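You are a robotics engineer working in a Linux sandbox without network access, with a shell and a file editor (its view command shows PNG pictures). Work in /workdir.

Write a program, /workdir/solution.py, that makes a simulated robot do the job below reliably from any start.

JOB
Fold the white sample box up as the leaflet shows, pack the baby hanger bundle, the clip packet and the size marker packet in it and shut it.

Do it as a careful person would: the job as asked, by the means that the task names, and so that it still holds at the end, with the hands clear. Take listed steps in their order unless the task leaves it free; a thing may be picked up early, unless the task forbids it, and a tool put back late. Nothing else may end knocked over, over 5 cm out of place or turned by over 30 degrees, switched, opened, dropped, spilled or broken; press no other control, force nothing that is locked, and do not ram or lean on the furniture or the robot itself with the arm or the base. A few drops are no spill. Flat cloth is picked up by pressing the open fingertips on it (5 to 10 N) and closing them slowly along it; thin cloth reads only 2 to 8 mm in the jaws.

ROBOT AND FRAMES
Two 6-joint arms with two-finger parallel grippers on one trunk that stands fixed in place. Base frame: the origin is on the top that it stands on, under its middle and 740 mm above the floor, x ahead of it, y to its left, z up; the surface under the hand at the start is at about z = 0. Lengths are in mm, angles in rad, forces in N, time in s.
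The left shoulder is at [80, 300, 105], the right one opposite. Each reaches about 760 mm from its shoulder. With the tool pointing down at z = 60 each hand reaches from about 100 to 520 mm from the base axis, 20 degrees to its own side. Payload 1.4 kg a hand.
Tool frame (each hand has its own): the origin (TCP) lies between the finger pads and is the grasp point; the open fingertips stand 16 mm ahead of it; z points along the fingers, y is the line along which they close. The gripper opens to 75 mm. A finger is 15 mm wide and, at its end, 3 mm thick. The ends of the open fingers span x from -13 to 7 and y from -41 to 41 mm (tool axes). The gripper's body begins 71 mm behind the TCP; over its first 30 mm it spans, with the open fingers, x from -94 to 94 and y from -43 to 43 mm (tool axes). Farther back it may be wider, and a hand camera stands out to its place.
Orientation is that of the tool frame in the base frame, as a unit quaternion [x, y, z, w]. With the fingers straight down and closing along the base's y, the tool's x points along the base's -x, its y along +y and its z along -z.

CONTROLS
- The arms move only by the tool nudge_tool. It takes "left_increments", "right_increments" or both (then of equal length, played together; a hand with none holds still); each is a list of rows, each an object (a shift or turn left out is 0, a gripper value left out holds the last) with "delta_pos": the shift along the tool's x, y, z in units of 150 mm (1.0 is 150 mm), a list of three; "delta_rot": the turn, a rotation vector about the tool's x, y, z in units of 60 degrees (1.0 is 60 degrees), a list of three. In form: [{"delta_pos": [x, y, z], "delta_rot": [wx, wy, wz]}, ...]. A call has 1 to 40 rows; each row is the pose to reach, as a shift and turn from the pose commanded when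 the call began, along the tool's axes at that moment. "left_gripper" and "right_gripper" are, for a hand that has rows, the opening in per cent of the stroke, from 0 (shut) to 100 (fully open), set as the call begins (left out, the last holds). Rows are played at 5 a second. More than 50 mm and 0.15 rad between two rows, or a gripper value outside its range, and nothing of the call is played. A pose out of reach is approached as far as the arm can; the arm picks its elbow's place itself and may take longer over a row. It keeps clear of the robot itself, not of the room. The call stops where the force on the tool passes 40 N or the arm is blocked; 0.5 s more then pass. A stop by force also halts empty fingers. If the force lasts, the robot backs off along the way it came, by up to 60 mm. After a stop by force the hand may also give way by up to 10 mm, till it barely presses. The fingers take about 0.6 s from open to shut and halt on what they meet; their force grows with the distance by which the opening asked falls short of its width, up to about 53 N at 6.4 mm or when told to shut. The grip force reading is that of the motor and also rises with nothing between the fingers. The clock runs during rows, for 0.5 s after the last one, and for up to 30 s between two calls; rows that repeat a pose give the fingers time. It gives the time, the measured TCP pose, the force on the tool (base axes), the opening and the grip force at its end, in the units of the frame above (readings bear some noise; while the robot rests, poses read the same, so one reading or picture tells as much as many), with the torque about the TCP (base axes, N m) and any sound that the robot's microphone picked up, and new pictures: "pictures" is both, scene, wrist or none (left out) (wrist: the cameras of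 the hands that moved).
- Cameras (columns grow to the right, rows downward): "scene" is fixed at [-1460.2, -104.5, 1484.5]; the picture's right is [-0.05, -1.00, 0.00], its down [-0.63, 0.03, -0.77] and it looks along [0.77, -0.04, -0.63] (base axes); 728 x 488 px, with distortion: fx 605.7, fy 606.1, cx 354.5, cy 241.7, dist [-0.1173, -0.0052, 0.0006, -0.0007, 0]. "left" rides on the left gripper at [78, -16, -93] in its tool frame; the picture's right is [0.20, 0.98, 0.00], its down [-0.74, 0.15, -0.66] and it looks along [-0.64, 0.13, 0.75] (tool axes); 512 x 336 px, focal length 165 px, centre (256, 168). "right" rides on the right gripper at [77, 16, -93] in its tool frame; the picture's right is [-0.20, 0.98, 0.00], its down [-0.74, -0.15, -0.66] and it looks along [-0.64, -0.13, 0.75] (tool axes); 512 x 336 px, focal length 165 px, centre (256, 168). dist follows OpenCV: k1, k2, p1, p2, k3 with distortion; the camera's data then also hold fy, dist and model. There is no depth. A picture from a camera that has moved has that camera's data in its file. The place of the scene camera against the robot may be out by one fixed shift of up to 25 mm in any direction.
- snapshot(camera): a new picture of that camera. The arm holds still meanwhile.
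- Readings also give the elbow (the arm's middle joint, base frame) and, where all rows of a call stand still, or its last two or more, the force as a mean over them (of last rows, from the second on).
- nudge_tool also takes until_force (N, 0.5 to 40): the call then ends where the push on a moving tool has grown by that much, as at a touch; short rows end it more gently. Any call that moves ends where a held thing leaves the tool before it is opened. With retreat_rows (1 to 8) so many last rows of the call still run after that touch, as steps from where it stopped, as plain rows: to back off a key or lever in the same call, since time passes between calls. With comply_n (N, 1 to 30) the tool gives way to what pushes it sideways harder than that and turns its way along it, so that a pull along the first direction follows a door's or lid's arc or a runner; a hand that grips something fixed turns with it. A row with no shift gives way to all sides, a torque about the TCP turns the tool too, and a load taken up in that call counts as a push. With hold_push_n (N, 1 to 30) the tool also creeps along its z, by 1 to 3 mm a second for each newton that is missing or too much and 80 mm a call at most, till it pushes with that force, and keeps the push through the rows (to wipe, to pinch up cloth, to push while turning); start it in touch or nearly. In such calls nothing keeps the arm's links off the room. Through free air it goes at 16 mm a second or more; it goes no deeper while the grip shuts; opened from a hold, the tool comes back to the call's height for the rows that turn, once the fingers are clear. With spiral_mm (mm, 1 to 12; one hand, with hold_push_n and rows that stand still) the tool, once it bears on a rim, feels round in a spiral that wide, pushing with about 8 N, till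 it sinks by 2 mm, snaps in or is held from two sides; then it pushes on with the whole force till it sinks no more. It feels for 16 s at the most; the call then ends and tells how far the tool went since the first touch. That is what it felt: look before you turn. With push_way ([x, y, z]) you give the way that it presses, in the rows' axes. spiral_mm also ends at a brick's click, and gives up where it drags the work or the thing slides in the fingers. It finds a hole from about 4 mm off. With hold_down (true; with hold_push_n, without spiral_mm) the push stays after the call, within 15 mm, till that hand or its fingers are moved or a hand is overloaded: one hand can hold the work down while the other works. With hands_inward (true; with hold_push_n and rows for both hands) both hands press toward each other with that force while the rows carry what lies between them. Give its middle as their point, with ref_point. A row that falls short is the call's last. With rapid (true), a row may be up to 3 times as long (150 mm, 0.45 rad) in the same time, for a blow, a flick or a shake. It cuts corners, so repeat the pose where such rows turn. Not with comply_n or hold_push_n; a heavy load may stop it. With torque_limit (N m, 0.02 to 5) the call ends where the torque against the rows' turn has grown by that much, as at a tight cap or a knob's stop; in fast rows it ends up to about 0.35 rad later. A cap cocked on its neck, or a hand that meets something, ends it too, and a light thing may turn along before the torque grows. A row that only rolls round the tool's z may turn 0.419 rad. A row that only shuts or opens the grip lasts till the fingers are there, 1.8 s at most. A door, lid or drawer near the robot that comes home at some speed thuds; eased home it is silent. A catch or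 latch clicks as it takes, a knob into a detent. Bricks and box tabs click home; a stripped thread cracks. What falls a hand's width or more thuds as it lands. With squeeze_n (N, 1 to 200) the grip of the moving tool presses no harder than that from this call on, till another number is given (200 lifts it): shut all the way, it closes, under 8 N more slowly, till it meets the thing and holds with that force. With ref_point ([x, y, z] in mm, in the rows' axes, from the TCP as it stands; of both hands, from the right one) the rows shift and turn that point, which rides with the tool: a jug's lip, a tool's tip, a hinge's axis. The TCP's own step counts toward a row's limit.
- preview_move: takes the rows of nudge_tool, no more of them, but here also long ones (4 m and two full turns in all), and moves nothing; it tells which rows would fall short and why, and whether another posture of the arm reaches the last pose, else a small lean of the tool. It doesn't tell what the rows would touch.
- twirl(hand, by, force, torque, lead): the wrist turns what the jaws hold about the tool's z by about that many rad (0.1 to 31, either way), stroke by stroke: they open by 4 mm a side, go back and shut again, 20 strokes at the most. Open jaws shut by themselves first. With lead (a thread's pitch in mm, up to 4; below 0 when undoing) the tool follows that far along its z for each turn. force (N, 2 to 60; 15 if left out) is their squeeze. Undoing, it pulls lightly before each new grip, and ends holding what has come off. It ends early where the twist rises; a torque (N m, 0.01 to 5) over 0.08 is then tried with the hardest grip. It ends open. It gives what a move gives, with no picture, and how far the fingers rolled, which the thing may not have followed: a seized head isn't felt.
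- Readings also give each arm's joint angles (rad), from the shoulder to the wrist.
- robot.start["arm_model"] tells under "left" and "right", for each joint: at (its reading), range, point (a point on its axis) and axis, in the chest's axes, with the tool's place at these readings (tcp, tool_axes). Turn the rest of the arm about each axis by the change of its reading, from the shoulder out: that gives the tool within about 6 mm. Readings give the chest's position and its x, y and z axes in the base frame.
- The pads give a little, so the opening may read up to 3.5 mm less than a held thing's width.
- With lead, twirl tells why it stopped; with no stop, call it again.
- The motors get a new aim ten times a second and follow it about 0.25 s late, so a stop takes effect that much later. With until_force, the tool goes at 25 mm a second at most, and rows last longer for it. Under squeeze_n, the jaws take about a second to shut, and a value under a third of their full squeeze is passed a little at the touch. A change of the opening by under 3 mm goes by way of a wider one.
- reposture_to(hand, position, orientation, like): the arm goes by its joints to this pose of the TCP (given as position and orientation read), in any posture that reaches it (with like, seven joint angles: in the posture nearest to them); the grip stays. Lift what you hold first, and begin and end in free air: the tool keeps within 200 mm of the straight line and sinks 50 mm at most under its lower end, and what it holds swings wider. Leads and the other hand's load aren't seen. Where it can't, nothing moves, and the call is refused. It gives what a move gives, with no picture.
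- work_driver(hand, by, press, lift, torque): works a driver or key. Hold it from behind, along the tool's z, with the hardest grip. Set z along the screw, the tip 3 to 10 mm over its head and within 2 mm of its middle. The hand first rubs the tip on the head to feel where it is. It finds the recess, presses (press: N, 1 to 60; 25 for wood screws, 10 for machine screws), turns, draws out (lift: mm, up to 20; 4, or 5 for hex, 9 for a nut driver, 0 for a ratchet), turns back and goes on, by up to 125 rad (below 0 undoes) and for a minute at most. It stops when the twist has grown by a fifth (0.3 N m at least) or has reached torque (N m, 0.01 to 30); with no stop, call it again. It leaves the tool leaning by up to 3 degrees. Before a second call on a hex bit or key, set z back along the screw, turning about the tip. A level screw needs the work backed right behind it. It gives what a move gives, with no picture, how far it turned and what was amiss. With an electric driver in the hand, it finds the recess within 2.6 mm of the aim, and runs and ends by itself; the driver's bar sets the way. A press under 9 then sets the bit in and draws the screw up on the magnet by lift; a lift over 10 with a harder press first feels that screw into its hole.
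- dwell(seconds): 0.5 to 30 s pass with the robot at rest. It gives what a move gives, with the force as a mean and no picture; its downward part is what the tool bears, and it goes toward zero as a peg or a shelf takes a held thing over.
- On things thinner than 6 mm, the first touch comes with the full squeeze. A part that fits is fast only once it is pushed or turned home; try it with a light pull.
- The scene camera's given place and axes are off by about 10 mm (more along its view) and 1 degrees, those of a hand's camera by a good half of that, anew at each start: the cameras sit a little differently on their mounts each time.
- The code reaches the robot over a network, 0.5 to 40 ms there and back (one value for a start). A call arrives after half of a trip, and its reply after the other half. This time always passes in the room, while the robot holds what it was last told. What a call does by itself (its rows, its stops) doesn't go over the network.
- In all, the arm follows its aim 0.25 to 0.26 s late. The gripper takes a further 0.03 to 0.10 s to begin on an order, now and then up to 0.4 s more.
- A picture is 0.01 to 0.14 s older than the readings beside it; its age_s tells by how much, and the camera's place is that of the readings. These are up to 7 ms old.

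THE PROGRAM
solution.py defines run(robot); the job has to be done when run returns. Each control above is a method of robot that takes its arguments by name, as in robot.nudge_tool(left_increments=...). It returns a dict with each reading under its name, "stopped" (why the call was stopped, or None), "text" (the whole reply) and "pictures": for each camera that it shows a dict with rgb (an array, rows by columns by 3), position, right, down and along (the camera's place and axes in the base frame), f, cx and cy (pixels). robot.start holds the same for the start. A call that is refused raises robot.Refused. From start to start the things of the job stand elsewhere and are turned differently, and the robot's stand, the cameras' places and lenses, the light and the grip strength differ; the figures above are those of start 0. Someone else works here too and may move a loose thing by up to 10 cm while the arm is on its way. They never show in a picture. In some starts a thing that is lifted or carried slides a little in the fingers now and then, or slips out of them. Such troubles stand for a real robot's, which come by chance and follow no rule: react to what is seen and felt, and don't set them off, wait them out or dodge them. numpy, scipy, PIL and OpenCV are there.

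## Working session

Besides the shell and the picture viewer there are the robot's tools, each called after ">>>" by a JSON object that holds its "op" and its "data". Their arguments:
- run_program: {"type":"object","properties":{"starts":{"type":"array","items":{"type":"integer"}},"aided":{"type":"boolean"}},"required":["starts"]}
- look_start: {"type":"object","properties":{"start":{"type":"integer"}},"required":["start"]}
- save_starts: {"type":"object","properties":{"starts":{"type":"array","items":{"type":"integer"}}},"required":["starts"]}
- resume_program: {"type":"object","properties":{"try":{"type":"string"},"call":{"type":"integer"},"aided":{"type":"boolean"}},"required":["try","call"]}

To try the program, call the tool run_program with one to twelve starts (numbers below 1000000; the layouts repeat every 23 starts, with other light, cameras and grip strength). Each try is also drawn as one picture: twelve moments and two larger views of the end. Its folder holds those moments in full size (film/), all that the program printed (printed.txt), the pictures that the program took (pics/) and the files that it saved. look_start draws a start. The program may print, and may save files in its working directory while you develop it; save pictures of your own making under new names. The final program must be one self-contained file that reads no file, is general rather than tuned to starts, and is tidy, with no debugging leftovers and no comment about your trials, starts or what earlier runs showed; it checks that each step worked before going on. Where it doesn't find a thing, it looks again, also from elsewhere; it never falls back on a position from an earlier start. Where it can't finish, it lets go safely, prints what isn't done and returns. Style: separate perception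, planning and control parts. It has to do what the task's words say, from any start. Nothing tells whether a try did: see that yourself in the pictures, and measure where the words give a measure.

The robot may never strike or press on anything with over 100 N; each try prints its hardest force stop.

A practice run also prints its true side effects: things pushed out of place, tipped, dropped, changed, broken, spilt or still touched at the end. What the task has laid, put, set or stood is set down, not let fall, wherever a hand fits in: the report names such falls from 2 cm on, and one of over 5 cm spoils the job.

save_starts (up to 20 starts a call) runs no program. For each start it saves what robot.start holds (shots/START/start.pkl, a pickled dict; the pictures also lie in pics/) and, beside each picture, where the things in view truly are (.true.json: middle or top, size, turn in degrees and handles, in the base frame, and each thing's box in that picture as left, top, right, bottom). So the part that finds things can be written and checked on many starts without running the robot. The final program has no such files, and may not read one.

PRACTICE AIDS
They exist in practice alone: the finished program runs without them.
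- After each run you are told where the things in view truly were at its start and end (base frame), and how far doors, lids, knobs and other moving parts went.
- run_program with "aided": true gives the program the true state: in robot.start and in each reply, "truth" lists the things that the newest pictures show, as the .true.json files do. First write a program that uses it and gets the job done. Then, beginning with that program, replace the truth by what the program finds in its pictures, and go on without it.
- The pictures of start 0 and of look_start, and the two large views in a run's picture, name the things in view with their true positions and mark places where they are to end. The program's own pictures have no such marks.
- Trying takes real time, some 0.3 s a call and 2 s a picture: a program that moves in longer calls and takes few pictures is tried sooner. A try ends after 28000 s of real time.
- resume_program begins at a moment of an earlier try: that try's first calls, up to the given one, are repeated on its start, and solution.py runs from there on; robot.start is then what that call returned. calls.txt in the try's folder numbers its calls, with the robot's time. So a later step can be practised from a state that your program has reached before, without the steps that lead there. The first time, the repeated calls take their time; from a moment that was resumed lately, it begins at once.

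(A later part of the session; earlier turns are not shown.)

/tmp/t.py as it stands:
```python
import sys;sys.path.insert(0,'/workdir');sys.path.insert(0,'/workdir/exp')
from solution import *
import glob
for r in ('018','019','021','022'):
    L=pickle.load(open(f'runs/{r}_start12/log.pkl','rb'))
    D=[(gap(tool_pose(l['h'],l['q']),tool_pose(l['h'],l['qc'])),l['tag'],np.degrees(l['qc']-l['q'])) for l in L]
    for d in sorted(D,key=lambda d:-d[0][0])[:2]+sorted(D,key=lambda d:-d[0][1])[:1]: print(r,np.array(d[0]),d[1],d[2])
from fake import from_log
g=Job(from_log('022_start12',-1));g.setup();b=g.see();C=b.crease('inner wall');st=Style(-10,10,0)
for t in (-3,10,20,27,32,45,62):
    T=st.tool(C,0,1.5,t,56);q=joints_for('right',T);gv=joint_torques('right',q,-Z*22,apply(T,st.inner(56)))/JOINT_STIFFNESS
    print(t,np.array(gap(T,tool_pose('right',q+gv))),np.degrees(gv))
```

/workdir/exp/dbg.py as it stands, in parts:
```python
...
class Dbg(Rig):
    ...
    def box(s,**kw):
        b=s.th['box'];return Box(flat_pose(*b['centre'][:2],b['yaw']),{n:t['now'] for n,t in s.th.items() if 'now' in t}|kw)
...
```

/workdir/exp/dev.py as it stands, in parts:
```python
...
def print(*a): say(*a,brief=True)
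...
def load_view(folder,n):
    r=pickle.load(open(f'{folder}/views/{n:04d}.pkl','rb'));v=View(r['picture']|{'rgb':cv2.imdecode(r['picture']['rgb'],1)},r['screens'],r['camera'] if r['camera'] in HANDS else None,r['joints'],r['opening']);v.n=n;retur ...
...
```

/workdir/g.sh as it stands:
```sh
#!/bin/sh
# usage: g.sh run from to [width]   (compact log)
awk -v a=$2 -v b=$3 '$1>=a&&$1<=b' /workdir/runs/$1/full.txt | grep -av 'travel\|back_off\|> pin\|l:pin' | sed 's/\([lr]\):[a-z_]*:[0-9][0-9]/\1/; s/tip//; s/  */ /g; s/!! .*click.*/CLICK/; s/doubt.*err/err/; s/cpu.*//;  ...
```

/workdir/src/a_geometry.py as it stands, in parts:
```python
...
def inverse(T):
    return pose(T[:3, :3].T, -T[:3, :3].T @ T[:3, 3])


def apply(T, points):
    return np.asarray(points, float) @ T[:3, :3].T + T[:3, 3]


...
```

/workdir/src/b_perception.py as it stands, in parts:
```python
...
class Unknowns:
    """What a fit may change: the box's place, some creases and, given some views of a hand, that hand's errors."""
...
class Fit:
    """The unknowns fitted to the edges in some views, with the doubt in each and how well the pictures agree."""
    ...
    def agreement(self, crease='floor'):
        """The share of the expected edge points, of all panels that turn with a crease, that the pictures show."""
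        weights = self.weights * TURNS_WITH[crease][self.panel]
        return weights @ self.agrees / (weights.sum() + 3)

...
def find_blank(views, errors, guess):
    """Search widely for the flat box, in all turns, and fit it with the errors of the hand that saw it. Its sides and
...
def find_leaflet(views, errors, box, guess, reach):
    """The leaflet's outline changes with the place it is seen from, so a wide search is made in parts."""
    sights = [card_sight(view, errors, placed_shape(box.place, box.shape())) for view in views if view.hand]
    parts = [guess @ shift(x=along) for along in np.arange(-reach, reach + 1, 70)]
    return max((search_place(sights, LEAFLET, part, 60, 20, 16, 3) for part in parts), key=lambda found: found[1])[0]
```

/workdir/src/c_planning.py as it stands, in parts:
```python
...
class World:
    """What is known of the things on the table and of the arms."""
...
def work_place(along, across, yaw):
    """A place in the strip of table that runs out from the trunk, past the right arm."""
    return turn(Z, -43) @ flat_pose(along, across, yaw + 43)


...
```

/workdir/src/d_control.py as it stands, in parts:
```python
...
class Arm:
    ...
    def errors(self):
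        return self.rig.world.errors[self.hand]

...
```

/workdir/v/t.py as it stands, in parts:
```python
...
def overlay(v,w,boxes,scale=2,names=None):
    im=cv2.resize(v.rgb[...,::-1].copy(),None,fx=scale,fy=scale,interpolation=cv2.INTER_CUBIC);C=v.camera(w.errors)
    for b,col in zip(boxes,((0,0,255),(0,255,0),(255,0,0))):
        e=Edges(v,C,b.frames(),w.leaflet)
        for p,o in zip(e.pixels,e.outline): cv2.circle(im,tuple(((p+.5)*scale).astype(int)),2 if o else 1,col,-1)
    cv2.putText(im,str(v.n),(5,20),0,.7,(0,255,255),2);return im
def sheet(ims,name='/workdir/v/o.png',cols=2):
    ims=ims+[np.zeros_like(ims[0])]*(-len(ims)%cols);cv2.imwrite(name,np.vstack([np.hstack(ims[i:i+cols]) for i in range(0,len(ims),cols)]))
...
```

```bash
cd /workdir; sed -n 300,356p src/c_planning.py; sed -n 420,466p src/c_planning.py; cat cl.sh; for s in 54 62; do grep -n -B6 "trying again, as the left hand cannot" runs/072_start$s/full.txt | head -8 | cut -c1-330; done
```

```text
# Planning: choosing among ways to do an action
# ======================================================================================

POOR = 6.0


class Key(NamedTuple):
    """A pose that an action passes, the box at that time, the panels it may touch and its push (force, point)."""
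    tool: np.ndarray
    opening: float
    box: Box
    touched: tuple = ()
    push: tuple = (np.zeros(3), FINGERTIP)


class Choice:
    """The options for one action of a hand; keys(option) gives the poses that it passes."""

    def __init__(self, hand, options, keys, dislike=lambda option: 0.0):
        self.hand, self.options = hand, list(options)
        table = [keys(option) for option in self.options]
        self.keys = table[0]
        self.tools = np.array([[key.tool for key in row] for row in table])
        self.pushes = np.array([[key.push for key in row] for row in table])
        self.dislikes = np.array([dislike(option) for option in self.options])

    def key_costs(self, world, motion=np.eye(4), alone=False):
        """For each option and key: a cost for being near to joint limits and to obstacles, with all moved."""
        postures = joints_for(self.hand, inverse(base_error(self.hand, world.errors[self.hand])) @ motion @ self.tools)
        costs = np.where(joint_margin(postures) < -3, 1000.0, 0.0)
        for k, key in enumerate(self.keys):
            open_options = np.flatnonzero(costs[:, :k + 1].max(1) < 1000)
            q, (forces, points) = postures[open_options, k], np.moveaxis(self.pushes[open_options, k], 1, 0)
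            commands = (q - joint_errors(self.hand, q, world.errors[self.hand])
                        + joint_give(self.hand, q, forces @ motion[:3, :3].T, points))
            clearance = world.clearance(self.hand, q, key.opening, key.box.moved(motion @ key.box.place), key.touched, alone)
            own = self_clearance(self.hand, np.array([commands, q])).min(0)
            shares = np.array([(joint_margin(commands) - 1) / 12, clearance / 16, own / 20])
            costs[open_options, k] = (np.maximum(0, 1 - shares) ** 2 + 4 * (shares < 0)).sum(0)
        return costs

    def best(self, world, motion=np.eye(4), alone=False, shunned=()):
        costs = self.key_costs(world, motion, alone).sum(1) + self.dislikes
        if shunned:
            costs += [1.5 * shunned.count(repr(option)) for option in self.options]
        return costs.min(), self.options[costs.argmin()]

    def leaving_room(self, world, action, margin):
        """Each option's dislike grows by what an action of the other hand costs once this one stands at its last pose."""
        costs = self.key_costs(world, alone=True).sum(1) + self.dislikes
        added, least = np.full(len(costs), 500.0), action.best(world, alone=True)[0]
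        for index in np.argsort(costs)[:16]:
            if costs[index] + least < min((costs + added).min() - 0.2, 1000):
                added[index] = action.best(world.with_arm(self.hand, self.tools[index, -1], margin))[0]
        self.dislikes = self.dislikes + np.minimum(added, 500.0)
        return self

PRESS = 20.0
LEANS = (-30, -15, 0, 15, 30)
GRIP_PLACES = ({name: (-55, -28, 0, 28, 55) for name in SIDES + ('tuck',)} | {name: (-22, 0, 22) for name in WINGS}
               | {name: (-30, -15, 0, 15, 30) for name in FRONT})


class Style(NamedTuple):
    """How the jaws stand across a crease: how far along it, leaning along it, and which finger is the inner one."""
    along: float
    lean: float
    flip: int

    def tool(self, frame, y, z, tilt=0.0, opening=0.0):
        """The tool with its inner fingertip at (y, z) of a crease frame, tilted inward."""
        return (frame @ shift(self.along, y, z) @ turn(X, tilt) @ shift(y=opening / 2) @ turn(Y, self.lean)
                @ turn(Z, 180 * self.flip) @ DOWN @ shift(*-FINGERTIP))

    def stroking(self, crease, tilt, opening, y=-3.0):
        """The tool with its inner fingertip on the card beside a crease."""
        return self.tool(crease, y, CARD / 2, tilt, opening)

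    def holding(self, crease, angle, radius, lead=0.0):
        """The tool in line with a panel, its fingertips at a distance from the crease."""
        return self.tool(crease @ turn(X, angle - 90), -CARD / 2, radius, lead, CARD)

    def inner(self, opening):
        return FINGERTIP + (0, (1 if self.flip else -1) * opening / 2, 0)

    def outer(self, opening):
        return self.inner(-opening)

    def pressing(self, force, opening):
        return -force * Z, self.inner(opening)

    def dislike(self):
        return 0.01 * abs(self.lean) + 0.002 * abs(self.along)


def styles(name, leans=LEANS):
    return [Style(*each) for each in itertools.product(GRIP_PLACES[name], leans, (0, 1))]


def reaching(hand, point, pitch, roll=0.0):
    """The tool with its fingertips at a point, pitched outward from the arm's base."""
    bearing = np.degrees(np.arctan2(*(point - ARM_BASE[hand])[1::-1]))
    return shift(*point) @ turn(Z, bearing) @ turn(Y, -pitch) @ turn(Z, roll) @ DOWN @ shift(*-FINGERTIP)

#!/bin/sh
# usage: cl.sh run nlines : closing log from first push_lid
n=$(awk '/== 12/{f=1} f&&/> push_lid/{print $1; exit}' runs/$1/full.txt)
./g.sh $1 $n 9999 ${3:-110} | grep -av "BAD" | sed 's/wt[0-9]*[-+][0-9]* //; s/iw[0-9]*[-+][0-9]* //; s/[lr]lw[0-9]*[-+][0-9]* //g; s/[lr][bf]e[0-9]*[-+][0-9]* //g; s/read \[[0-9, ]*\] agree/rd/' | head -$2
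874-981   l:bear_lid:2591 tip[39 4 176] e[-5 -1 0]1d F[-2 12 -2] g0.1  l=38
875-982   l:bear_lid:2591 tip[39 -17 157] e[-5 -1 -1]0d F[-1 11 -2] g0.1  l=49
876-983   l:bear_lid:2591 tip[39 -16 158] e[-5 0 0]1d F[-2 12 -2] g0.1 
877-984   l:bear_lid:2591 tip[36 -6 134] e[-3 -7 -8]1d F[1 -1 0] g0.1  l=55
878-985   l:bear_lid:2591 tip[33 14 136] e[-2 -4 10]2d F[0 9 -1] g0.1  l=47
879-986   l:bear_lid:2591 tip[28 29 119] e[-3 -4 6]2d F[-1 9 -1] g0.1  l=49
880:986 trying again, as the left hand cannot reach where it is needed
828-926   l:bear_lid:2591 tip[74 3 177] e[-2 0 0]1d F[-2 12 -2] g0.0  l=38
829-927   l:bear_lid:2591 tip[74 -17 159] e[-2 2 1]1d F[-2 11 0] g0.0  l=49
830-928   l:bear_lid:2591 tip[74 -18 156] e[-2 0 -1]1d F[-2 12 -2] g0.0 
831-929   l:bear_lid:2591 tip[72 -8 139] e[0 -7 -3]1d F[1 1 -2] g0.0  l=54
832-930   l:bear_lid:2591 tip[68 8 133] e[1 -7 6]2d F[0 4 -1] g0.0  l=51
833-931   l:bear_lid:2591 tip[65 24 124] e[2 -6 11]3d F[1 6 -1] g0.0  l=45
834:931 trying again, as the left hand cannot reach where it is needed
```

```bash
cd /workdir; cat src/e_looking.py; sed -n 94,220p src/c_planning.py; grep -a -v "^ " runs/072_start50/full.txt | cut -c1-170 | tail -42
```

```text
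# ======================================================================================
# Looking: from where, and what follows from it
# ======================================================================================

PAN_BEARINGS = {'right': (-75, -35, 5, 45), 'left': (-70, -30, 10)}
PAN_RANGE = {'right': (-100, 70), 'left': (-70, 100)}
CALIBRATION_VIEWS = {'right': (10, (130, 330)), 'left': (6, (200, 520))}


class Eyes:
    """Takes pictures from chosen places and keeps the world up to date."""

    def __init__(self, rig):
        self.rig, self.world, self.arms = rig, rig.world, rig.arms
        self.surveyed = []

    def pan(self, hand, spread=0):
        """Views all round from near the arm's base, starting with the nearest."""
        arm, views = self.arms[hand], []
        bearings = np.clip(np.array(PAN_BEARINGS[hand]) + spread, *PAN_RANGE[hand])
        for bearing in bearings[::1 if np.degrees(arm.joints[0]) < bearings.mean() else -1]:
            arm.travel(pan_posture(hand, bearing), STROKE)
            views.append(self.rig.view(hand))
        return views

    def survey(self):
        """Find the blank and the leaflet, and learn from the blank's outline how far each arm's readings are off."""
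        world, views = self.world, []
        for spread in (0, -18, 12):
            views += self.pan('right', spread)
            fit = find_blank(views, world.errors, work_place(480, -80, 0))
            if fit.agreement() > (0.75 if len(views) < 12 else 0.5):
                break
        else:
            raise Failure('the flat box is not to be seen')
        world.box, world.errors = fit.box, fit.errors
        self.surveyed = views + self.pan('left') + [self.rig.view('scene')]
        world.leaflet = find_leaflet(self.surveyed, world.errors, world.box, work_place(470, 285, -43), 140)
        for hand in ('right', 'left'):
            self.calibrate(hand)
            self.arms[hand].travel(rest_posture(hand))
        world.leaflet = find_leaflet(self.surveyed, world.errors, world.box, world.leaflet, 0)

    def calibrate(self, hand):
        """Look at the flat box from the postures that tell most about a hand's errors; the right hand places the box."""
        world, arm, (count, distances) = self.world, self.arms[hand], CALIBRATION_VIEWS[hand]
        views = [view for view in self.surveyed if view.hand == hand]

        def unknowns():
            return Unknowns(world.box, world.errors, (), 30.0 if hand == 'right' else 0.3, views)

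        def fitted(reaches):
            fit = Fit(unknowns(), views, world.leaflet, reaches)
            world.box, world.errors = fit.box, fit.errors
            return fit

        postures = view_postures(world, views[0], apply(world.box.place, (0, 60, 0)), arm.joints, distances, 90)
        gains = view_gains(world, views[0], unknowns(), postures)
        measures, taken = tip_measures(views[0], postures, world.box), []
        for _ in range(2):
            information, chosen = fitted((18, 10, 4)).information, []
            for _ in range(count // 2):
                chosen.append(best_view(information, gains, measures, view_costs(postures, arm.joints, taken, 0.03)))
                information = information + gains[chosen[-1]]
                taken.append(postures[chosen[-1]])
            while chosen:
                arm.travel(postures[chosen.pop(travel_cost(postures[chosen], arm.joints).argmin())], STROKE)
                views.append(self.rig.view(hand))
                self.surveyed.append(views[-1])
        if fitted((12, 6, 3, 2, 2)).agreement() < 0.5:
            raise Failure(f'the pictures of the {hand} hand do not agree on where the box is')

    def read(self, views, spans):
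        """Fit the box to some views; where they do not show it as expected, search round that place."""
        world = self.world
        sights = [card_sight(view, world.errors, placed_shape(world.leaflet, LEAFLET)) for view in views]
        fit = read_box(sights, world.errors, world.box, world.leaflet, spans)
        for box in (world.box, world.box.folded(dict.fromkeys(spans, 0.0)))[:1 + bool(spans)]:
            if fit.agreement() < 0.62:
                place = search_place(sights, box.shape(), box.place, *((130, 35, 14) if len(views) < 4 else (240, 60, 18)), 3)[0]
                fit = max(fit, read_box(sights, world.errors, world.box.moved(place), world.leaflet, spans), key=Fit.agreement)
        return fit

    def camera(self, hand):
        """A view of a hand's camera with the jaws open, from which others can be imagined."""
        return next(view for view in self.surveyed if view.hand == hand)

    def look(self, spans=None, hand='right'):
        """Measure the box's place and the creases in spans, from as many places as that takes."""
        world, arm, camera, spans = self.world, self.arms[hand], self.camera(hand), spans or {}
        wanted = {'x': 1.0, 'y': 1.0, 'yaw': 0.4} | dict.fromkeys(spans, 2.5)
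        views, taken, earlier = [self.rig.view(hand)], [arm.joints], []
        for more in range(3, -1, -1):
            refits = [Fit(Unknowns(each.box, world.errors, each.creases), views, world.leaflet, (6, 4, 2)) for each in earlier]
            fit = max([self.read(views, spans)] + refits, key=lambda each: each.agreement() - 0.02 * (each in refits))
            earlier = [fit]
            sure = all(fit.doubt[name] < most for name, most in wanted.items())
            agreed = fit.agreement() > 0.6 and all(fit.agreement(name) > 0.42 for name in spans)
            surprise = max([abs(fit.box.angles[name] - world.box.angles[name]) for name in spans], default=-1)
            if not more or (sure and agreed and len(views) > (surprise >= 0) + (surprise > 20)):
                break
            box = fit.box if fit.agreement() > 0.4 else world.box
            unknowns = Unknowns(box, world.errors, fit.creases)
            focus = np.mean([box.crease(name)[:3, 3] for name in spans] + [box.place[:3, 3]], 0)
            postures = view_postures(world, camera, focus, arm.joints, (140, 300), 24 + more)
            measures = np.diag([1 / wanted.get(name, 1e3) for name in unknowns.names])
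            information = fit.information if agreed else unknowns.prior
            taken.append(postures[best_view(information, view_gains(world, camera, unknowns, postures), measures,
                                            view_costs(postures, arm.joints, taken, 0.5))])
            with contextlib.suppress(Failure):
                arm.travel(taken[-1], STROKE)
            views.append(self.rig.view(hand))
            spans = {name: min(110, span * (1.5 if fit.agreement(name) < 0.42 else 1)) for name, span in spans.items()}
        if fit.agreement() < 0.4:
            raise Failure('the box is not to be seen')
        world.box = fit.box

    def glance(self, hand):
        """Make sure, just before touching the box, that it still lies where it was seen."""
        world = self.world
        fit = Fit(Unknowns(world.box, world.errors, loose_creases(world.box), 6.0), [self.rig.view(hand)], world.leaflet, (14, 8, 4, 2))
        distance, angle = gap(fit.box.place, world.box.place)
        if fit.weights.sum() > 40 and (fit.agreement() < 0.35 or distance > 7 or angle > 3):
            raise Failure('the box is not where it was')

    def spot(self, name, views, hidden_by=()):
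        """Note where some views show a thing. Tells whether any does."""
        sights = [item_sight(view, self.world.errors, name, hidden_by) for view in views]
        spots = [(size * (1 if sight.view.hand else 0.3), index, place)
                 for index, sight in enumerate(sights) for size, place in item_spots(sight, name)]
        for _, index, guess in sorted(spots, key=lambda spot: -spot[0])[:4]:
            place = find_item(sights[index], name, guess, 30)
            if place is not None:
                self.world.items[name] = place
                return True
        return False

    def search(self, name, hands=HANDS):
        """Look all round for a thing."""
        for spread in (0, 20, -20):
            for hand in hands:
                self.arms[other_hand(hand)].travel(rest_posture(other_hand(hand)))
                if self.spot(name, self.pan(hand, spread)):
                    return
            if self.spot(name, [self.rig.view('scene')]):
                return
        raise Failure(f'the {name} is not to be seen')

    def check(self, hand, name):
        """Measure a thing's place from just above where it was seen. Tells whether the hand could stay there for that."""
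        world, view = self.world, self.rig.view(hand)
        sight = item_sight(view, world.errors, name, placed_shape(world.box.place, world.box.shape()[1:]))
        place = find_item(sight, name, world.items[name], 25)
        if place is not None:
            world.items[name] = place
        elif not self.spot(name, [view]) and not still_there(sight, name, world.items[name]):
            self.search(name, (hand, other_hand(hand)))
            return False
        return True

    def inspect(self, hand, name):
        """Measure a thing's place from as near and as steep as a hand's camera gets."""
        arm = self.arms[hand]
        arm.travel(steep_view(self.world, self.camera(hand), self.world.items[name][:3, 3], arm.joints), STROKE)
        self.check(hand, name)
class World:
    """What is known of the things on the table and of the arms."""

    def __init__(self):
        self.box = self.leaflet = None
        self.items = {}
        self.errors = dict.fromkeys(HANDS, USUAL_ERRORS)
        self.bodies = {}

    def distance(self, hand, points, box, touched=(), alone=False):
        """How far points of an arm are from the table, the leaflet, the box and the rest of the robot; if alone,
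        only the shoulder of the other arm counts."""
        other = other_hand(hand)
        body = np.r_[ARM_BASE[other] + 45 * Z, SHOULDER_RADIUS] if alone else self.bodies[other] + ARM_MARGIN
        robot = np.vstack([POLE_SPHERES, base_spheres(other), body])
        return np.min([points[..., 2], sphere_distance(points, robot), leaflet_distance(points, self.leaflet),
                       box_distance(points, box, touched)], 0)

    def clearance(self, hand, q, opening, box, touched=(), alone=False):
        centres, radii = arm_spheres(hand, q, opening)
        return (self.distance(hand, centres, box, touched, alone) - radii).min(-1)

    def room(self, hand, q, opening, load=()):
        """The clearance for travel, which also counts the fingertips and the points of a load (tool axes)."""
        tool = tool_pose(hand, q)
        points = np.array([FINGERTIP + (0, side * (opening / 2 + 1.5), 0) for side in (-1, 0, 1)] + list(load))
        points = points @ np.swapaxes(tool[..., :3, :3], -1, -2) + tool[..., None, :3, 3]
        tips = np.minimum(self.distance(hand, points, self.box) - 5, points[..., 2] - ITEM_HEIGHT).min(-1)
        if len(load):
            own = np.concatenate([segment_distance(points, *np.moveaxis(chain(hand, q)[0][..., None, 1:3, :], -2, 0)),
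                                  sphere_distance(points, base_spheres(hand)) + 40], -1)
            tips = np.minimum(tips, own.min(-1) - 40)
        return np.min([tips, self.clearance(hand, q, opening, self.box), self_clearance(hand, q)], 0)

    def with_arm(self, hand, tool, margin):
        """The world as it will be with a shut hand at a pose, and its arm grown by a margin."""
        world = copy.copy(self)
        world.bodies = self.bodies | {hand: standing_spheres(hand, joints_for(hand, tool), 0) + (0, 0, 0, margin)}
        return world

    def screens(self, hand=None, body=None):
        """Spheres round the parts of the robot that may stand in a picture; a hand's camera knows its own gripper."""
        bodies = self.bodies | ({hand: (self.bodies[hand] if body is None else body)[-10:]} if hand else {})
        return np.vstack([POLE_SPHERES, *map(base_spheres, HANDS), *bodies.values()])

    def item_points(self, name, place=None):
        return apply(self.items[name] if place is None else place, outline_points(ITEMS[name].shape))

    def ground_room(self, points, without=()):
        """How far points (in rows) stay from the leaflet, the trunk and the things on the table."""
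        room = np.minimum(leaflet_distance(points, self.leaflet), sphere_distance(points, POLE_SPHERES[:2]))
        for name in set(self.items) - set(without):
            room = np.minimum(room, sphere_distance(points, np.insert(self.item_points(name), 3, 4.0, 1)))
        return room.min(-1)


def joint_line(hand, postures, shift_a_row=36.0, turn_a_row=7.0):
    """Rows along straight lines in joint space."""
    rows = []
    for a, b in zip(postures, postures[1:]):
        tools = tool_pose(hand, np.linspace(a, b, 7))
        steps = np.array([gap(A, B) for A, B in zip(tools, tools[1:])]).max(0) * 6
        count = int(max(steps[0] / shift_a_row, steps[1] / turn_a_row, np.degrees(np.abs(b - a).max()) / 9)) + 1
        rows += list(np.linspace(a, b, count + 1)[1:])
    return np.array(rows)


def find_path(room, start, goal, wanted):
    """Postures from start to goal between which room(postures) stays large: a roadmap that is checked lazily."""
    ends = np.array([start, goal])
    at_ends = room(ends) - 2

    def free(q):
        away = np.linalg.norm((q[:, None] - ends) * JOINT_LEVERS, axis=-1)
        return room(q) >= np.minimum((at_ends + 0.1 * away).min(1), wanted)

    def leg_free(a, b):
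        return free(np.linspace(a, b, int(np.linalg.norm((b - a) * JOINT_LEVERS) / 12) + 3)).all()

    if leg_free(start, goal):
        return [start, goal]
    random = np.random.default_rng(0)
    for count in (250, 800, 2000):
        shares = random.choice([0, 0, 0.2, 0.4, 0.6, 0.8, 1, 1], (count, 1))
        nodes = start * (1 - shares) + goal * shares
        drawn_in = DRAWN_IN[random.choice(len(DRAWN_IN), count)]
        nodes[:, 1:5] += random.choice([0, 0.3, 0.6, 1], (count, 1)) * (drawn_in - nodes[:, 1:5])
        nodes += random.choice([10, 25, 50, 90], (count, 1)) / JOINT_LEVERS * random.normal(size=(count, 6))
        nodes = np.clip(nodes, JOINT_LOW + 0.08, JOINT_HIGH - 0.08)
        nodes = np.vstack([ends, nodes[free(nodes)]])
        tree = KDTree(nodes * JOINT_LEVERS)
        lengths, near = (each[:, 1:] for each in tree.query(tree.data, min(25, len(nodes))))
        graph = csr_matrix(((lengths * (1 + lengths / 400)).ravel(), near.ravel(), near.shape[1] * np.arange(len(nodes) + 1)))
        graph.resize(len(nodes), len(nodes))
        graph, good = graph.maximum(graph.T), set()
        for _ in range(60):
            before, route = dijkstra(graph, indices=1, return_predecessors=True)[1], [0]
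            while before[route[-1]] >= 0:
                route.append(before[route[-1]])
            if route[-1] != 1:
                break
            for a, b in set(zip(route, route[1:])) - good:
                if leg_free(nodes[a], nodes[b]):
                    good.add((a, b))
                else:
                    graph[a, b] = graph[b, a] = np.inf
            if good.issuperset(zip(route, route[1:])):
                path = [start]
                while len(route) > 1:
                    far = next(k for k in range(len(route) - 1, 0, -1) if k == 1 or leg_free(path[-1], nodes[route[k]]))
                    route = route[far:]
                    path.append(nodes[route[0]])
                return path
    return None


def free_path(world, hand, start, goal, opening, load=()):
    for wanted in (18.0, 6.0):
        path = find_path(lambda q: world.room(hand, q, opening, load), start, goal, wanted)
        if path:
            return joint_line(hand, path)
    raise Failure(f'no free path for the {hand} arm')


# ======================================================================================
# Planning: where to look from
# ======================================================================================
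1 == 0 find the box and the things t1
2   r:travel:2089 tip[-179 110 125] e[3 0 0]1d F[-3 -4 2] g74.7 (513 -108 65)
5   r:travel:2089 tip[-28 25 123] e[2 3 -3]1d F[0 -1 0] g74.7 
8   r:travel:2089 tip[143 58 123] e[0 5 -4]2d F[-1 -1 -2] g74.7 
11   r:travel:2089 tip[250 191 124] e[-5 5 -2]1d F[0 0 -2] g74.7 
14   l:travel:2089 tip[705 320 125] e[0 2 -2]1d F[1 -4 1] g75.0 
17   l:travel:2089 tip[535 276 125] e[-1 3 -1]1d F[0 -3 1] g75.0 
20   l:travel:2089 tip[373 342 127] e[-4 -5 2]2d F[3 1 0] g75.0 
24  leaflet (412 253 -45) (408 250 -45)
25   r:travel:2089 tip[99 59 73] e[5 -8 4]2d F[2 1 2] g74.7 
28   r:travel:2089 tip[67 -5 71] e[-1 -2 2]1d F[-3 6 -2] g74.7 
31   r:travel:2089 tip[24 104 89] e[3 -3 2]1d F[0 -2 2] g74.7 
34   r:travel:2089 tip[-122 84 77] e[0 3 -2]1d F[0 -1 2] g74.7 
37   r:travel:2089 tip[0 50 78] e[-1 2 0]0d F[3 3 -1] g74.7 
40   r:travel:2089 tip[-14 69 68] e[2 -1 2]1d F[-3 -3 2] g74.7 
43   r:travel:2089 tip[64 98 178] e[0 2 -2]1d F[1 -2 2] g74.7 
46   r:travel:2089 tip[-124 98 82] e[0 -1 -2]0d F[0 -1 1] g74.7 
49   r:travel:2089 tip[-5 86 78] e[1 0 0]1d F[-1 -4 2] g74.7 
52   r:travel:2089 tip[63 63 175] e[0 1 1]1d F[3 -2 3] g74.7 
54  calibrated right [-0.   0.4  0.5 -1.2 -0.3 -4.3 -0.1 -0.4 -0.2 -4.  -1.6  0.3  0.1 -0.9 -0.   0.  -0.   0.7] err(-1.5 -4.3 -0.5) 
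55   r:travel:2089 tip[-178 117 121] e[2 4 -4]2d F[3 3 -2] g74.7 (518 -108 65)
56   l:travel:2089 tip[98 124 96] e[2 5 2]1d F[5 6 0] g75.0 
59   l:travel:2089 tip[113 21 222] e[1 -3 3]1d F[8 8 -3] g75.0 
62   l:travel:2089 tip[188 188 217] e[-1 -2 -11]1d F[1 0 -3] g75.0 
65   l:travel:2089 tip[170 233 156] e[-1 0 0]1d F[-2 -6 3] g75.0 
68   l:travel:2089 tip[168 148 98] e[0 -2 8]1d F[3 8 -2] g75.0 
71   l:travel:2089 tip[103 247 201] e[1 0 -8]1d F[-2 -5 -2] g75.0 
73 FAIL step 0 Failure('the pictures of the left hand do not agree on where the box is') [('find_all', 2819), ('survey', 2160), ('calibrate', 2191)]
73 Traceback (most recent call last):
<run_path>.Failure: the pictures of the left hand do not agree on where the box is

73 sim 127 real 175 cpu 12 mem 183
```

```bash
cd /workdir; ls runs/072_start50 runs/072_start50/views runs/072_start50/ck | tr '\n' ' '; echo; cat v/h.py; cat dev.sh; grep -n "^class Fit" -A62 src/b_perception.py | cut -c1-170
```

```text
runs/072_start50: calls.txt ck film film.png full.txt log.pkl pics printed.txt solution.py views  runs/072_start50/ck: 0001.pkl  runs/072_start50/views: 0004.pkl 0007.pkl 0010.pkl 0013.pkl 0016.pkl 0019.pkl 0022.pkl 0024.pkl 0027.pkl 0030.pkl 0033.pkl 0036.pkl 0039.pkl 0042.pkl 0045.pkl 0048.pkl 0051.pkl 0054.pkl 0058.pkl 0061.pkl 0064.pkl 0067.pkl 0070.pkl 0073.pkl 
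import os;os.chdir('/workdir/v');import sys;sys.path.insert(0,'/workdir/v');sys.path.insert(0,'/workdir')
from solution import *
import solution as S;print=S._print
def CK(folder,n=None):
    folder=folder if '/' in folder else '/workdir/runs/'+folder
    f=sorted(glob.glob(folder+'/ck/*'));f=[x for x in f if n is None or int(x[-8:-4])<=n][-1]
    ck=pickle.load(open(f,'rb'));w=World();set_state(w,ck['world']);D.th=ck['th'];D.G=ck['G']
    for h,a in ck['arms'].items(): w.bodies[h]=standing_spheres(h,a['read']+joint_errors(h,a['read'],w.errors[h]),a['opening'])
    return w,ck
def why(c,w,n=3):
    q=joints_for(c.hand,c.tools);m=joint_margin(q);K=c.key_costs(w)
    for i in np.argsort(K.sum(1)+c.dislikes-1e-3*m.min(1))[:n]:
        print(c.options[i],'cost',K[i],'margin',m[i].round());k=m[i].argmin();print('    q',np.degrees(q[i,k]).round(),'clear',[int(w.clearance(c.hand,q[i,k],key.opening,key.box,key.touched)) for k,key in enumerate(c.keys) if m[i,k]>-80],'own',self_clearance(c.hand,q[i]).round())
def overlay(v,w,boxes,scale=2,names=None):
    im=cv2.resize(v.rgb[...,::-1].copy(),None,fx=scale,fy=scale,interpolation=cv2.INTER_CUBIC);C=v.camera(w.errors)
    for b,col in zip(boxes,((0,0,255),(0,255,0),(255,0,0))):
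        e=Edges(v,C,b.frames(),w.leaflet)
        for p,o in zip(e.pixels,e.outline): cv2.circle(im,tuple(((p+.5)*scale).astype(int)),2 if o else 1,col,-1)
    cv2.putText(im,str(v.n),(5,20),0,.7,(0,255,255),2);return im
def sheet(ims,name='/workdir/v/o.png',cols=2):
    ims=ims+[np.zeros_like(ims[0])]*(-len(ims)%cols);cv2.imwrite(name,np.vstack([np.hstack(ims[i:i+cols]) for i in range(0,len(ims),cols)]))
def hit(w,hand,tool,opening,box,touched=()):
    c,r=arm_spheres(hand,joints_for(hand,tool),opening);out=[]
    for (name,panel),frame in zip(PANELS.items(),box.frames()):
        if name not in touched: d=panel.distance(frame,c)-r;out.append((round(d.min()),name,int(d.argmin())))
    for name,d in (('leaflet',leaflet_distance(c,w.leaflet)-r),('other',sphere_distance(c,w.bodies[other_hand(hand)])-r-20),('pole',sphere_distance(c,POLE_SPHERES)-r),('table',c[:,2]-r)): out.append((round(d.min()),name,int(d.argmin())))
    return sorted(out)[:2]
#!/bin/sh
# usage: dev.sh "python statements for CFG" [experiment file]
cd /workdir; cat src/[a-g]_*.py exp/dev.py $2 > solution.py; echo "CFG.update($1)" >> solution.py; python3 -m py_compile solution.py
431:class Fit:
432-    """The unknowns fitted to the edges in some views, with the doubt in each and how well the pictures agree."""
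433-
434-    def __init__(self, unknowns, views, leaflet, reaches):
435-        size = len(unknowns.start)
436-        x, centre = (np.pad(each, (0, 6 * len(views))) for each in (unknowns.start, unknowns.centre))
437-        prior = block_diag(unknowns.prior, np.diag(np.tile(POSE_SPREAD, len(views)) ** -2.0))
438-        for reach in reaches:
439-            seen, slopes, own = zip(*unknowns.linearise(x[:size], views, leaflet, x[size:].reshape(-1, 6)))
440-            misses = np.concatenate([edges.match(reach).misses for edges in seen])
441-            counted = np.concatenate([edges.found * edges.weights for edges in seen])
442-            slopes, step = np.c_[np.vstack(slopes), block_diag(*own)], np.zeros(len(x))
443-            for width in np.geomspace(reach / 1.5, max(reach / 5, 0.6), 6):
444-                weights = EDGE_WEIGHT * counted / (1 + ((slopes @ step - misses) / width) ** 2) ** 2 / max(1.0, width)
445-                information = slopes.T @ (slopes * weights[:, None]) + prior
446-                step = np.linalg.solve(information, slopes.T @ (misses * weights) - prior @ (x - centre))
447-            x = x + step
448-        covariance = np.linalg.inv(information)[:size, :size]
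449-        self.creases, (self.box, self.errors) = unknowns.creases, unknowns.state(x[:size])
450-        self.information, self.doubt = np.linalg.inv(covariance), dict(zip(unknowns.names, np.sqrt(np.diag(covariance))))
451-        self.panel = np.concatenate([edges.panel for edges in seen])
452-        self.weights = np.concatenate([edges.weights for edges in seen])
453-        self.agrees = (counted > 0) & (np.abs(slopes @ step - misses) < 1.4)
454-
455-    def agreement(self, crease='floor'):
456-        """The share of the expected edge points, of all panels that turn with a crease, that the pictures show."""
457-        weights = self.weights * TURNS_WITH[crease][self.panel]
458-        return weights @ self.agrees / (weights.sum() + 3)
459-
460-    def missed(self, crease):
461-        """How many of those points they do not show."""
462-        return (self.weights * TURNS_WITH[crease][self.panel]) @ ~self.agrees
463-
464-
465-SLOT_POINTS = np.array([(side * x, -85.3, CARD) for side in (-1, 1) for x in range(44, 82, 4)])
466-
467-
468-def crease_scores(sight, boxes, leaflet, name):
469-    """How well a view fits each of some boxes that differ in one crease: by the edges of the panels that turn with it,
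470-    unless these are the edges of something else, and by what they cover."""
471-    view, camera, own = sight.view, sight.camera, TURNS_WITH[name]
472-    table = np.array([box.frames() for box in boxes])
473-    rest = np.where(own[:, None, None], shift(z=-1e5), table[0])
474-    others = Edges(view, camera, rest, leaflet)
475-    slots = view.project(camera, apply(boxes[0].place, SLOT_POINTS))[0]
476-    lines = np.vstack([others.pixels, slots])
477-    normals = np.vstack([others.normals, unit(np.gradient(slots, axis=0)[:, ::-1] * (1, -1) + 1e-9)])
478-    pixels = np.argwhere(np.abs(sight.evidence[::4, ::4]) > 0.3)[:, ::-1] * 4
479-    rays = view.rays(camera, pixels)
480-    centre = table[0, list(PANELS).index(name), :3, 3] - camera[:3, 3]
481-    radius = max(np.linalg.norm(apply(frame, panel.outline) - camera[:3, 3] - centre, axis=1).max()
482-                 for frame, panel in zip(table[0, own], np.array(list(PANELS.values()))[own]))
483-    near = np.flatnonzero(centre @ centre - np.maximum(rays @ centre, 0) ** 2 < radius ** 2)
484-    near = near[np.isinf(panel_depths(rest, camera[:3, 3], rays[near]).min(1))]
485-    evidence, scores = sight.evidence[pixels[near, 1], pixels[near, 0]], []
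486-    for frames in table:
487-        edges = Edges(view, camera, frames, leaflet, name).match(3.0)
488-        offsets = (edges.pixels + edges.misses[:, None] * edges.normals)[:, None] - lines
489-        taken = ((np.abs((offsets * normals).sum(-1)) < 2.5) & (np.linalg.norm(offsets, axis=-1) < 7)
490-                 & (np.abs(edges.normals @ normals.T) > 0.9)).any(1)
491-        marks = np.where(edges.found, ~taken * (0.8 - (edges.misses / 5) ** 2), -0.4)
492-        covered = np.isfinite(panel_depths(frames, camera[:3, 3], rays[near], own).min(1))
493-        scores.append(edges.weights @ marks + 0.08 * evidence @ covered)
```

View /workdir/runs/072_start50/film.png

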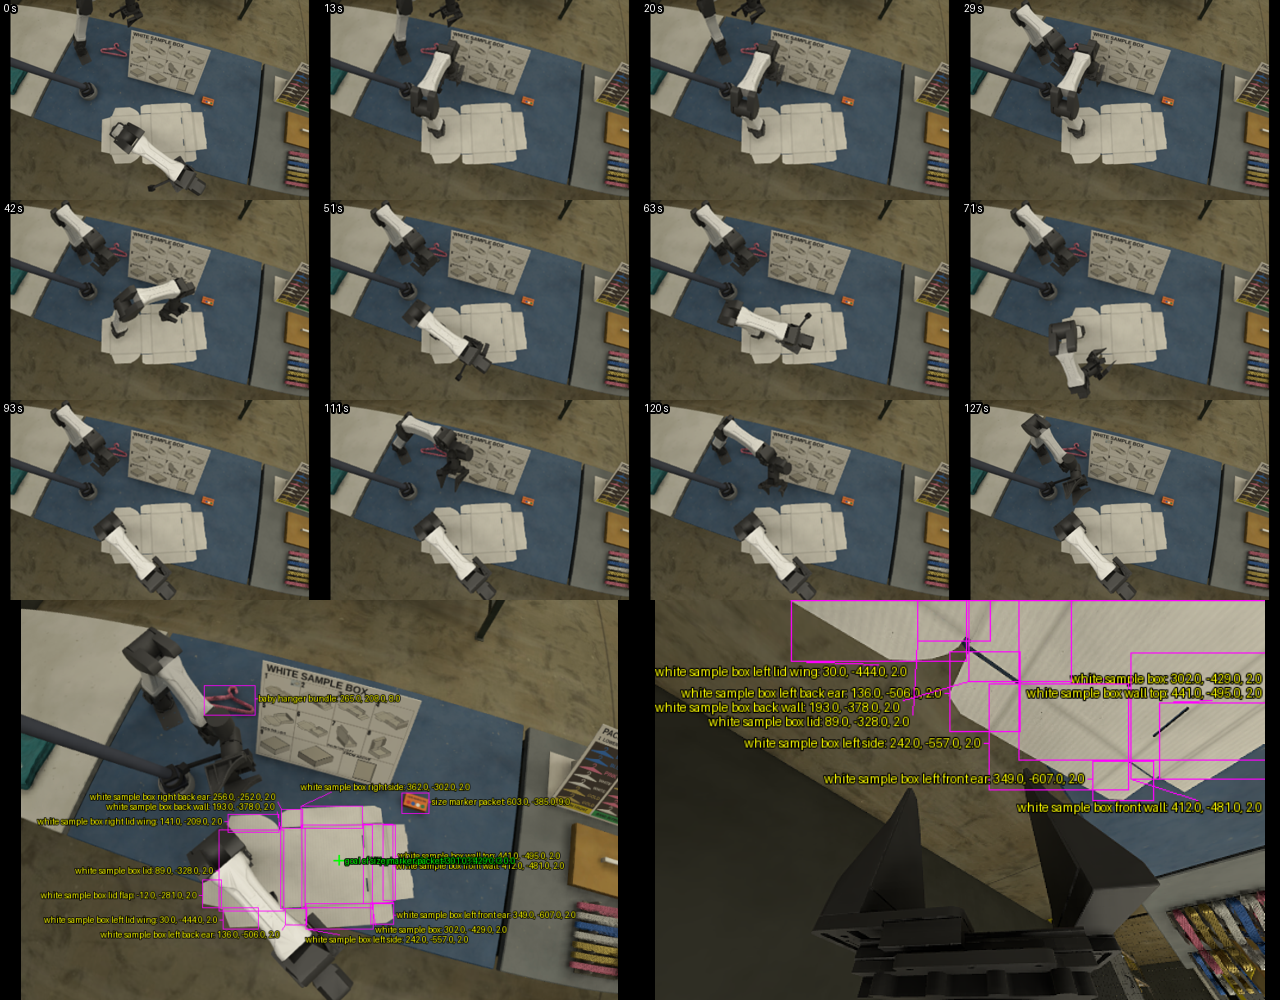

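```bash
cd /workdir; cat v/h.py - > v/t.py <<'E'
F='/workdir/runs/072_start50'
ns=sorted(int(f[-8:-4]) for f in glob.glob(F+'/views/*'))
V=[load_view(F,n) for n in ns]
for v,n in zip(V,ns): v.n=n
w=World()
R=[v for v in V if v.hand=='right'];L=[v for v in V if v.hand=='left']
fit=find_blank(R[:4],w.errors,work_place(480,-80,0));print(fit.agreement());w.box,w.errors=fit.box,fit.errors
w.leaflet=find_leaflet(V[:8],w.errors,w.box,work_place(470,285,-43),140)
def fitted(views,reaches,s):
    f=Fit(Unknowns(w.box,w.errors,(),s,views),views,w.leaflet,reaches);w.box,w.errors=f.box,f.errors;print(len(views),round(f.agreement(),2),w.box.place[:2,3]);return f
fitted(R[:4],(18,10,4),30);fitted(R[:9],(18,10,4),30);fitted(R,(12,6,3,2,2),30)
for v in R:
    f=Fit(Unknowns(w.box,w.errors,(),30),[v],w.leaflet,(12,6,3,2));print(v.n,round(f.agreement(),2),round(f.weights.sum()),apply(inverse(w.box.place),f.box.place[:3,3]).round(1))
fitted(L[:3],(18,10,4),.3);fitted(L[:6],(18,10,4),.3);fitted(L,(12,6,3,2,2),.3)
print(w.errors['left'].round(3))
sheet([overlay(v,w,[w.box],1) for v in L],cols=3)
E
OPENBLAS_NUM_THREADS=1 python3 v/t.py; grep -n "^class Unknowns" -A32 src/b_perception.py | cut -c1-170
```

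```text
0.9764658032159308
4 0.97 [ 304.2 -433.4]
9 0.98 [ 305.3 -432.3]
14 0.97 [ 305.2 -432.2]
4 0.94 95 [-0.5 -0.6  0. ]
7 0.95 104 [1.2 0.3 0. ]
10 0.97 100 [0.5 0.3 0. ]
13 0.96 81 [ 0.5 -0.9  0. ]
27 0.98 117 [-0.  -0.5  0. ]
30 0.95 127 [-1.2  0.8  0. ]
33 0.94 110 [ 0.8 -0.   0. ]
36 0.95 130 [-0.3 -0.7  0. ]
39 0.95 208 [ 0.4 -0.6  0. ]
42 0.92 115 [ 0.3 -0.4  0. ]
45 0.93 123 [0.2 0.1 0. ]
48 0.94 157 [-1.2  0.1  0. ]
51 0.96 110 [-0.4  1.1  0. ]
54 0.92 197 [ 1. -0.  0.]
3 0.96 [ 305.2 -432.2]
6 0.47 [ 305.1 -432.2]
9 0.31 [ 305.1 -432.1]
[ -3.4   0.6  -0.1   3.5   5.7  -1.   -1.7  -0.1   0.4   9.7   9.8 -39.3   0.3  -0.8  -0.   25.  -47.4  -0.3]
382:class Unknowns:
383-    """What a fit may change: the box's place, some creases and, given some views of a hand, that hand's errors."""
384-
385-    def __init__(self, box, errors, creases=(), place_spread=30.0, hand_views=(), usual_place=None):
386-        self.box, self.errors, self.creases = box, errors, list(creases)
387-        self.names = ['x', 'y', 'yaw'] + self.creases
388-        usual = np.eye(4) if usual_place is None else inverse(box.place) @ usual_place
389-        self.start = np.r_[np.zeros(3), [box.angles[name] for name in creases]]
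390-        self.centre = np.r_[usual[:2, 3], yaw_of(usual), self.start[3:]]
391-        spreads = [CREASE_SPREAD.get(name, 12.0) for name in creases]
392-        self.prior = np.diag(np.r_[place_spread * np.array([1, 1, 0.35]), spreads] ** -2.0)
393-        self.hand = hand_views[0].hand if hand_views else None
394-        if self.hand:
395-            values, information = hand_prior(hand_views)
396-            self.start, self.centre = np.r_[self.start, errors[self.hand]], np.r_[self.centre, values]
397-            self.prior = block_diag(self.prior, information)
398-
399-    def state(self, x):
400-        first = len(self.names)
401-        return (Box(self.box.place @ flat_pose(*x[:3]), self.box.angles | dict(zip(self.creases, x[3:first]))),
402-                self.errors | ({self.hand: x[first:]} if self.hand else {}))
403-
404-    def linearise(self, x, views, leaflet, nudges):
405-        """For each view: its edges, and how they move across the picture with the unknowns and with the camera."""
406-        box, errors = self.state(x)
407-        frames = box.frames()
408-        hinges = frames[[list(PANELS).index(name) for name in self.creases]]
409-        motions = np.vstack([frame_screws(box.place)[[3, 4, 2]], screws(hinges[:, :3, 0], hinges[:, :3, 3])])
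410-        moving = np.array([TURNS_WITH[name] for name in ['floor'] * 3 + self.creases]).T
411-        for view, nudge in zip(views, nudges):
412-            camera = view.camera(errors) @ small_motion(nudge)
413-            edges = Edges(view, camera, frames, leaflet)
414-            slopes = edges.slopes @ motions.T * moving[edges.panel]
```

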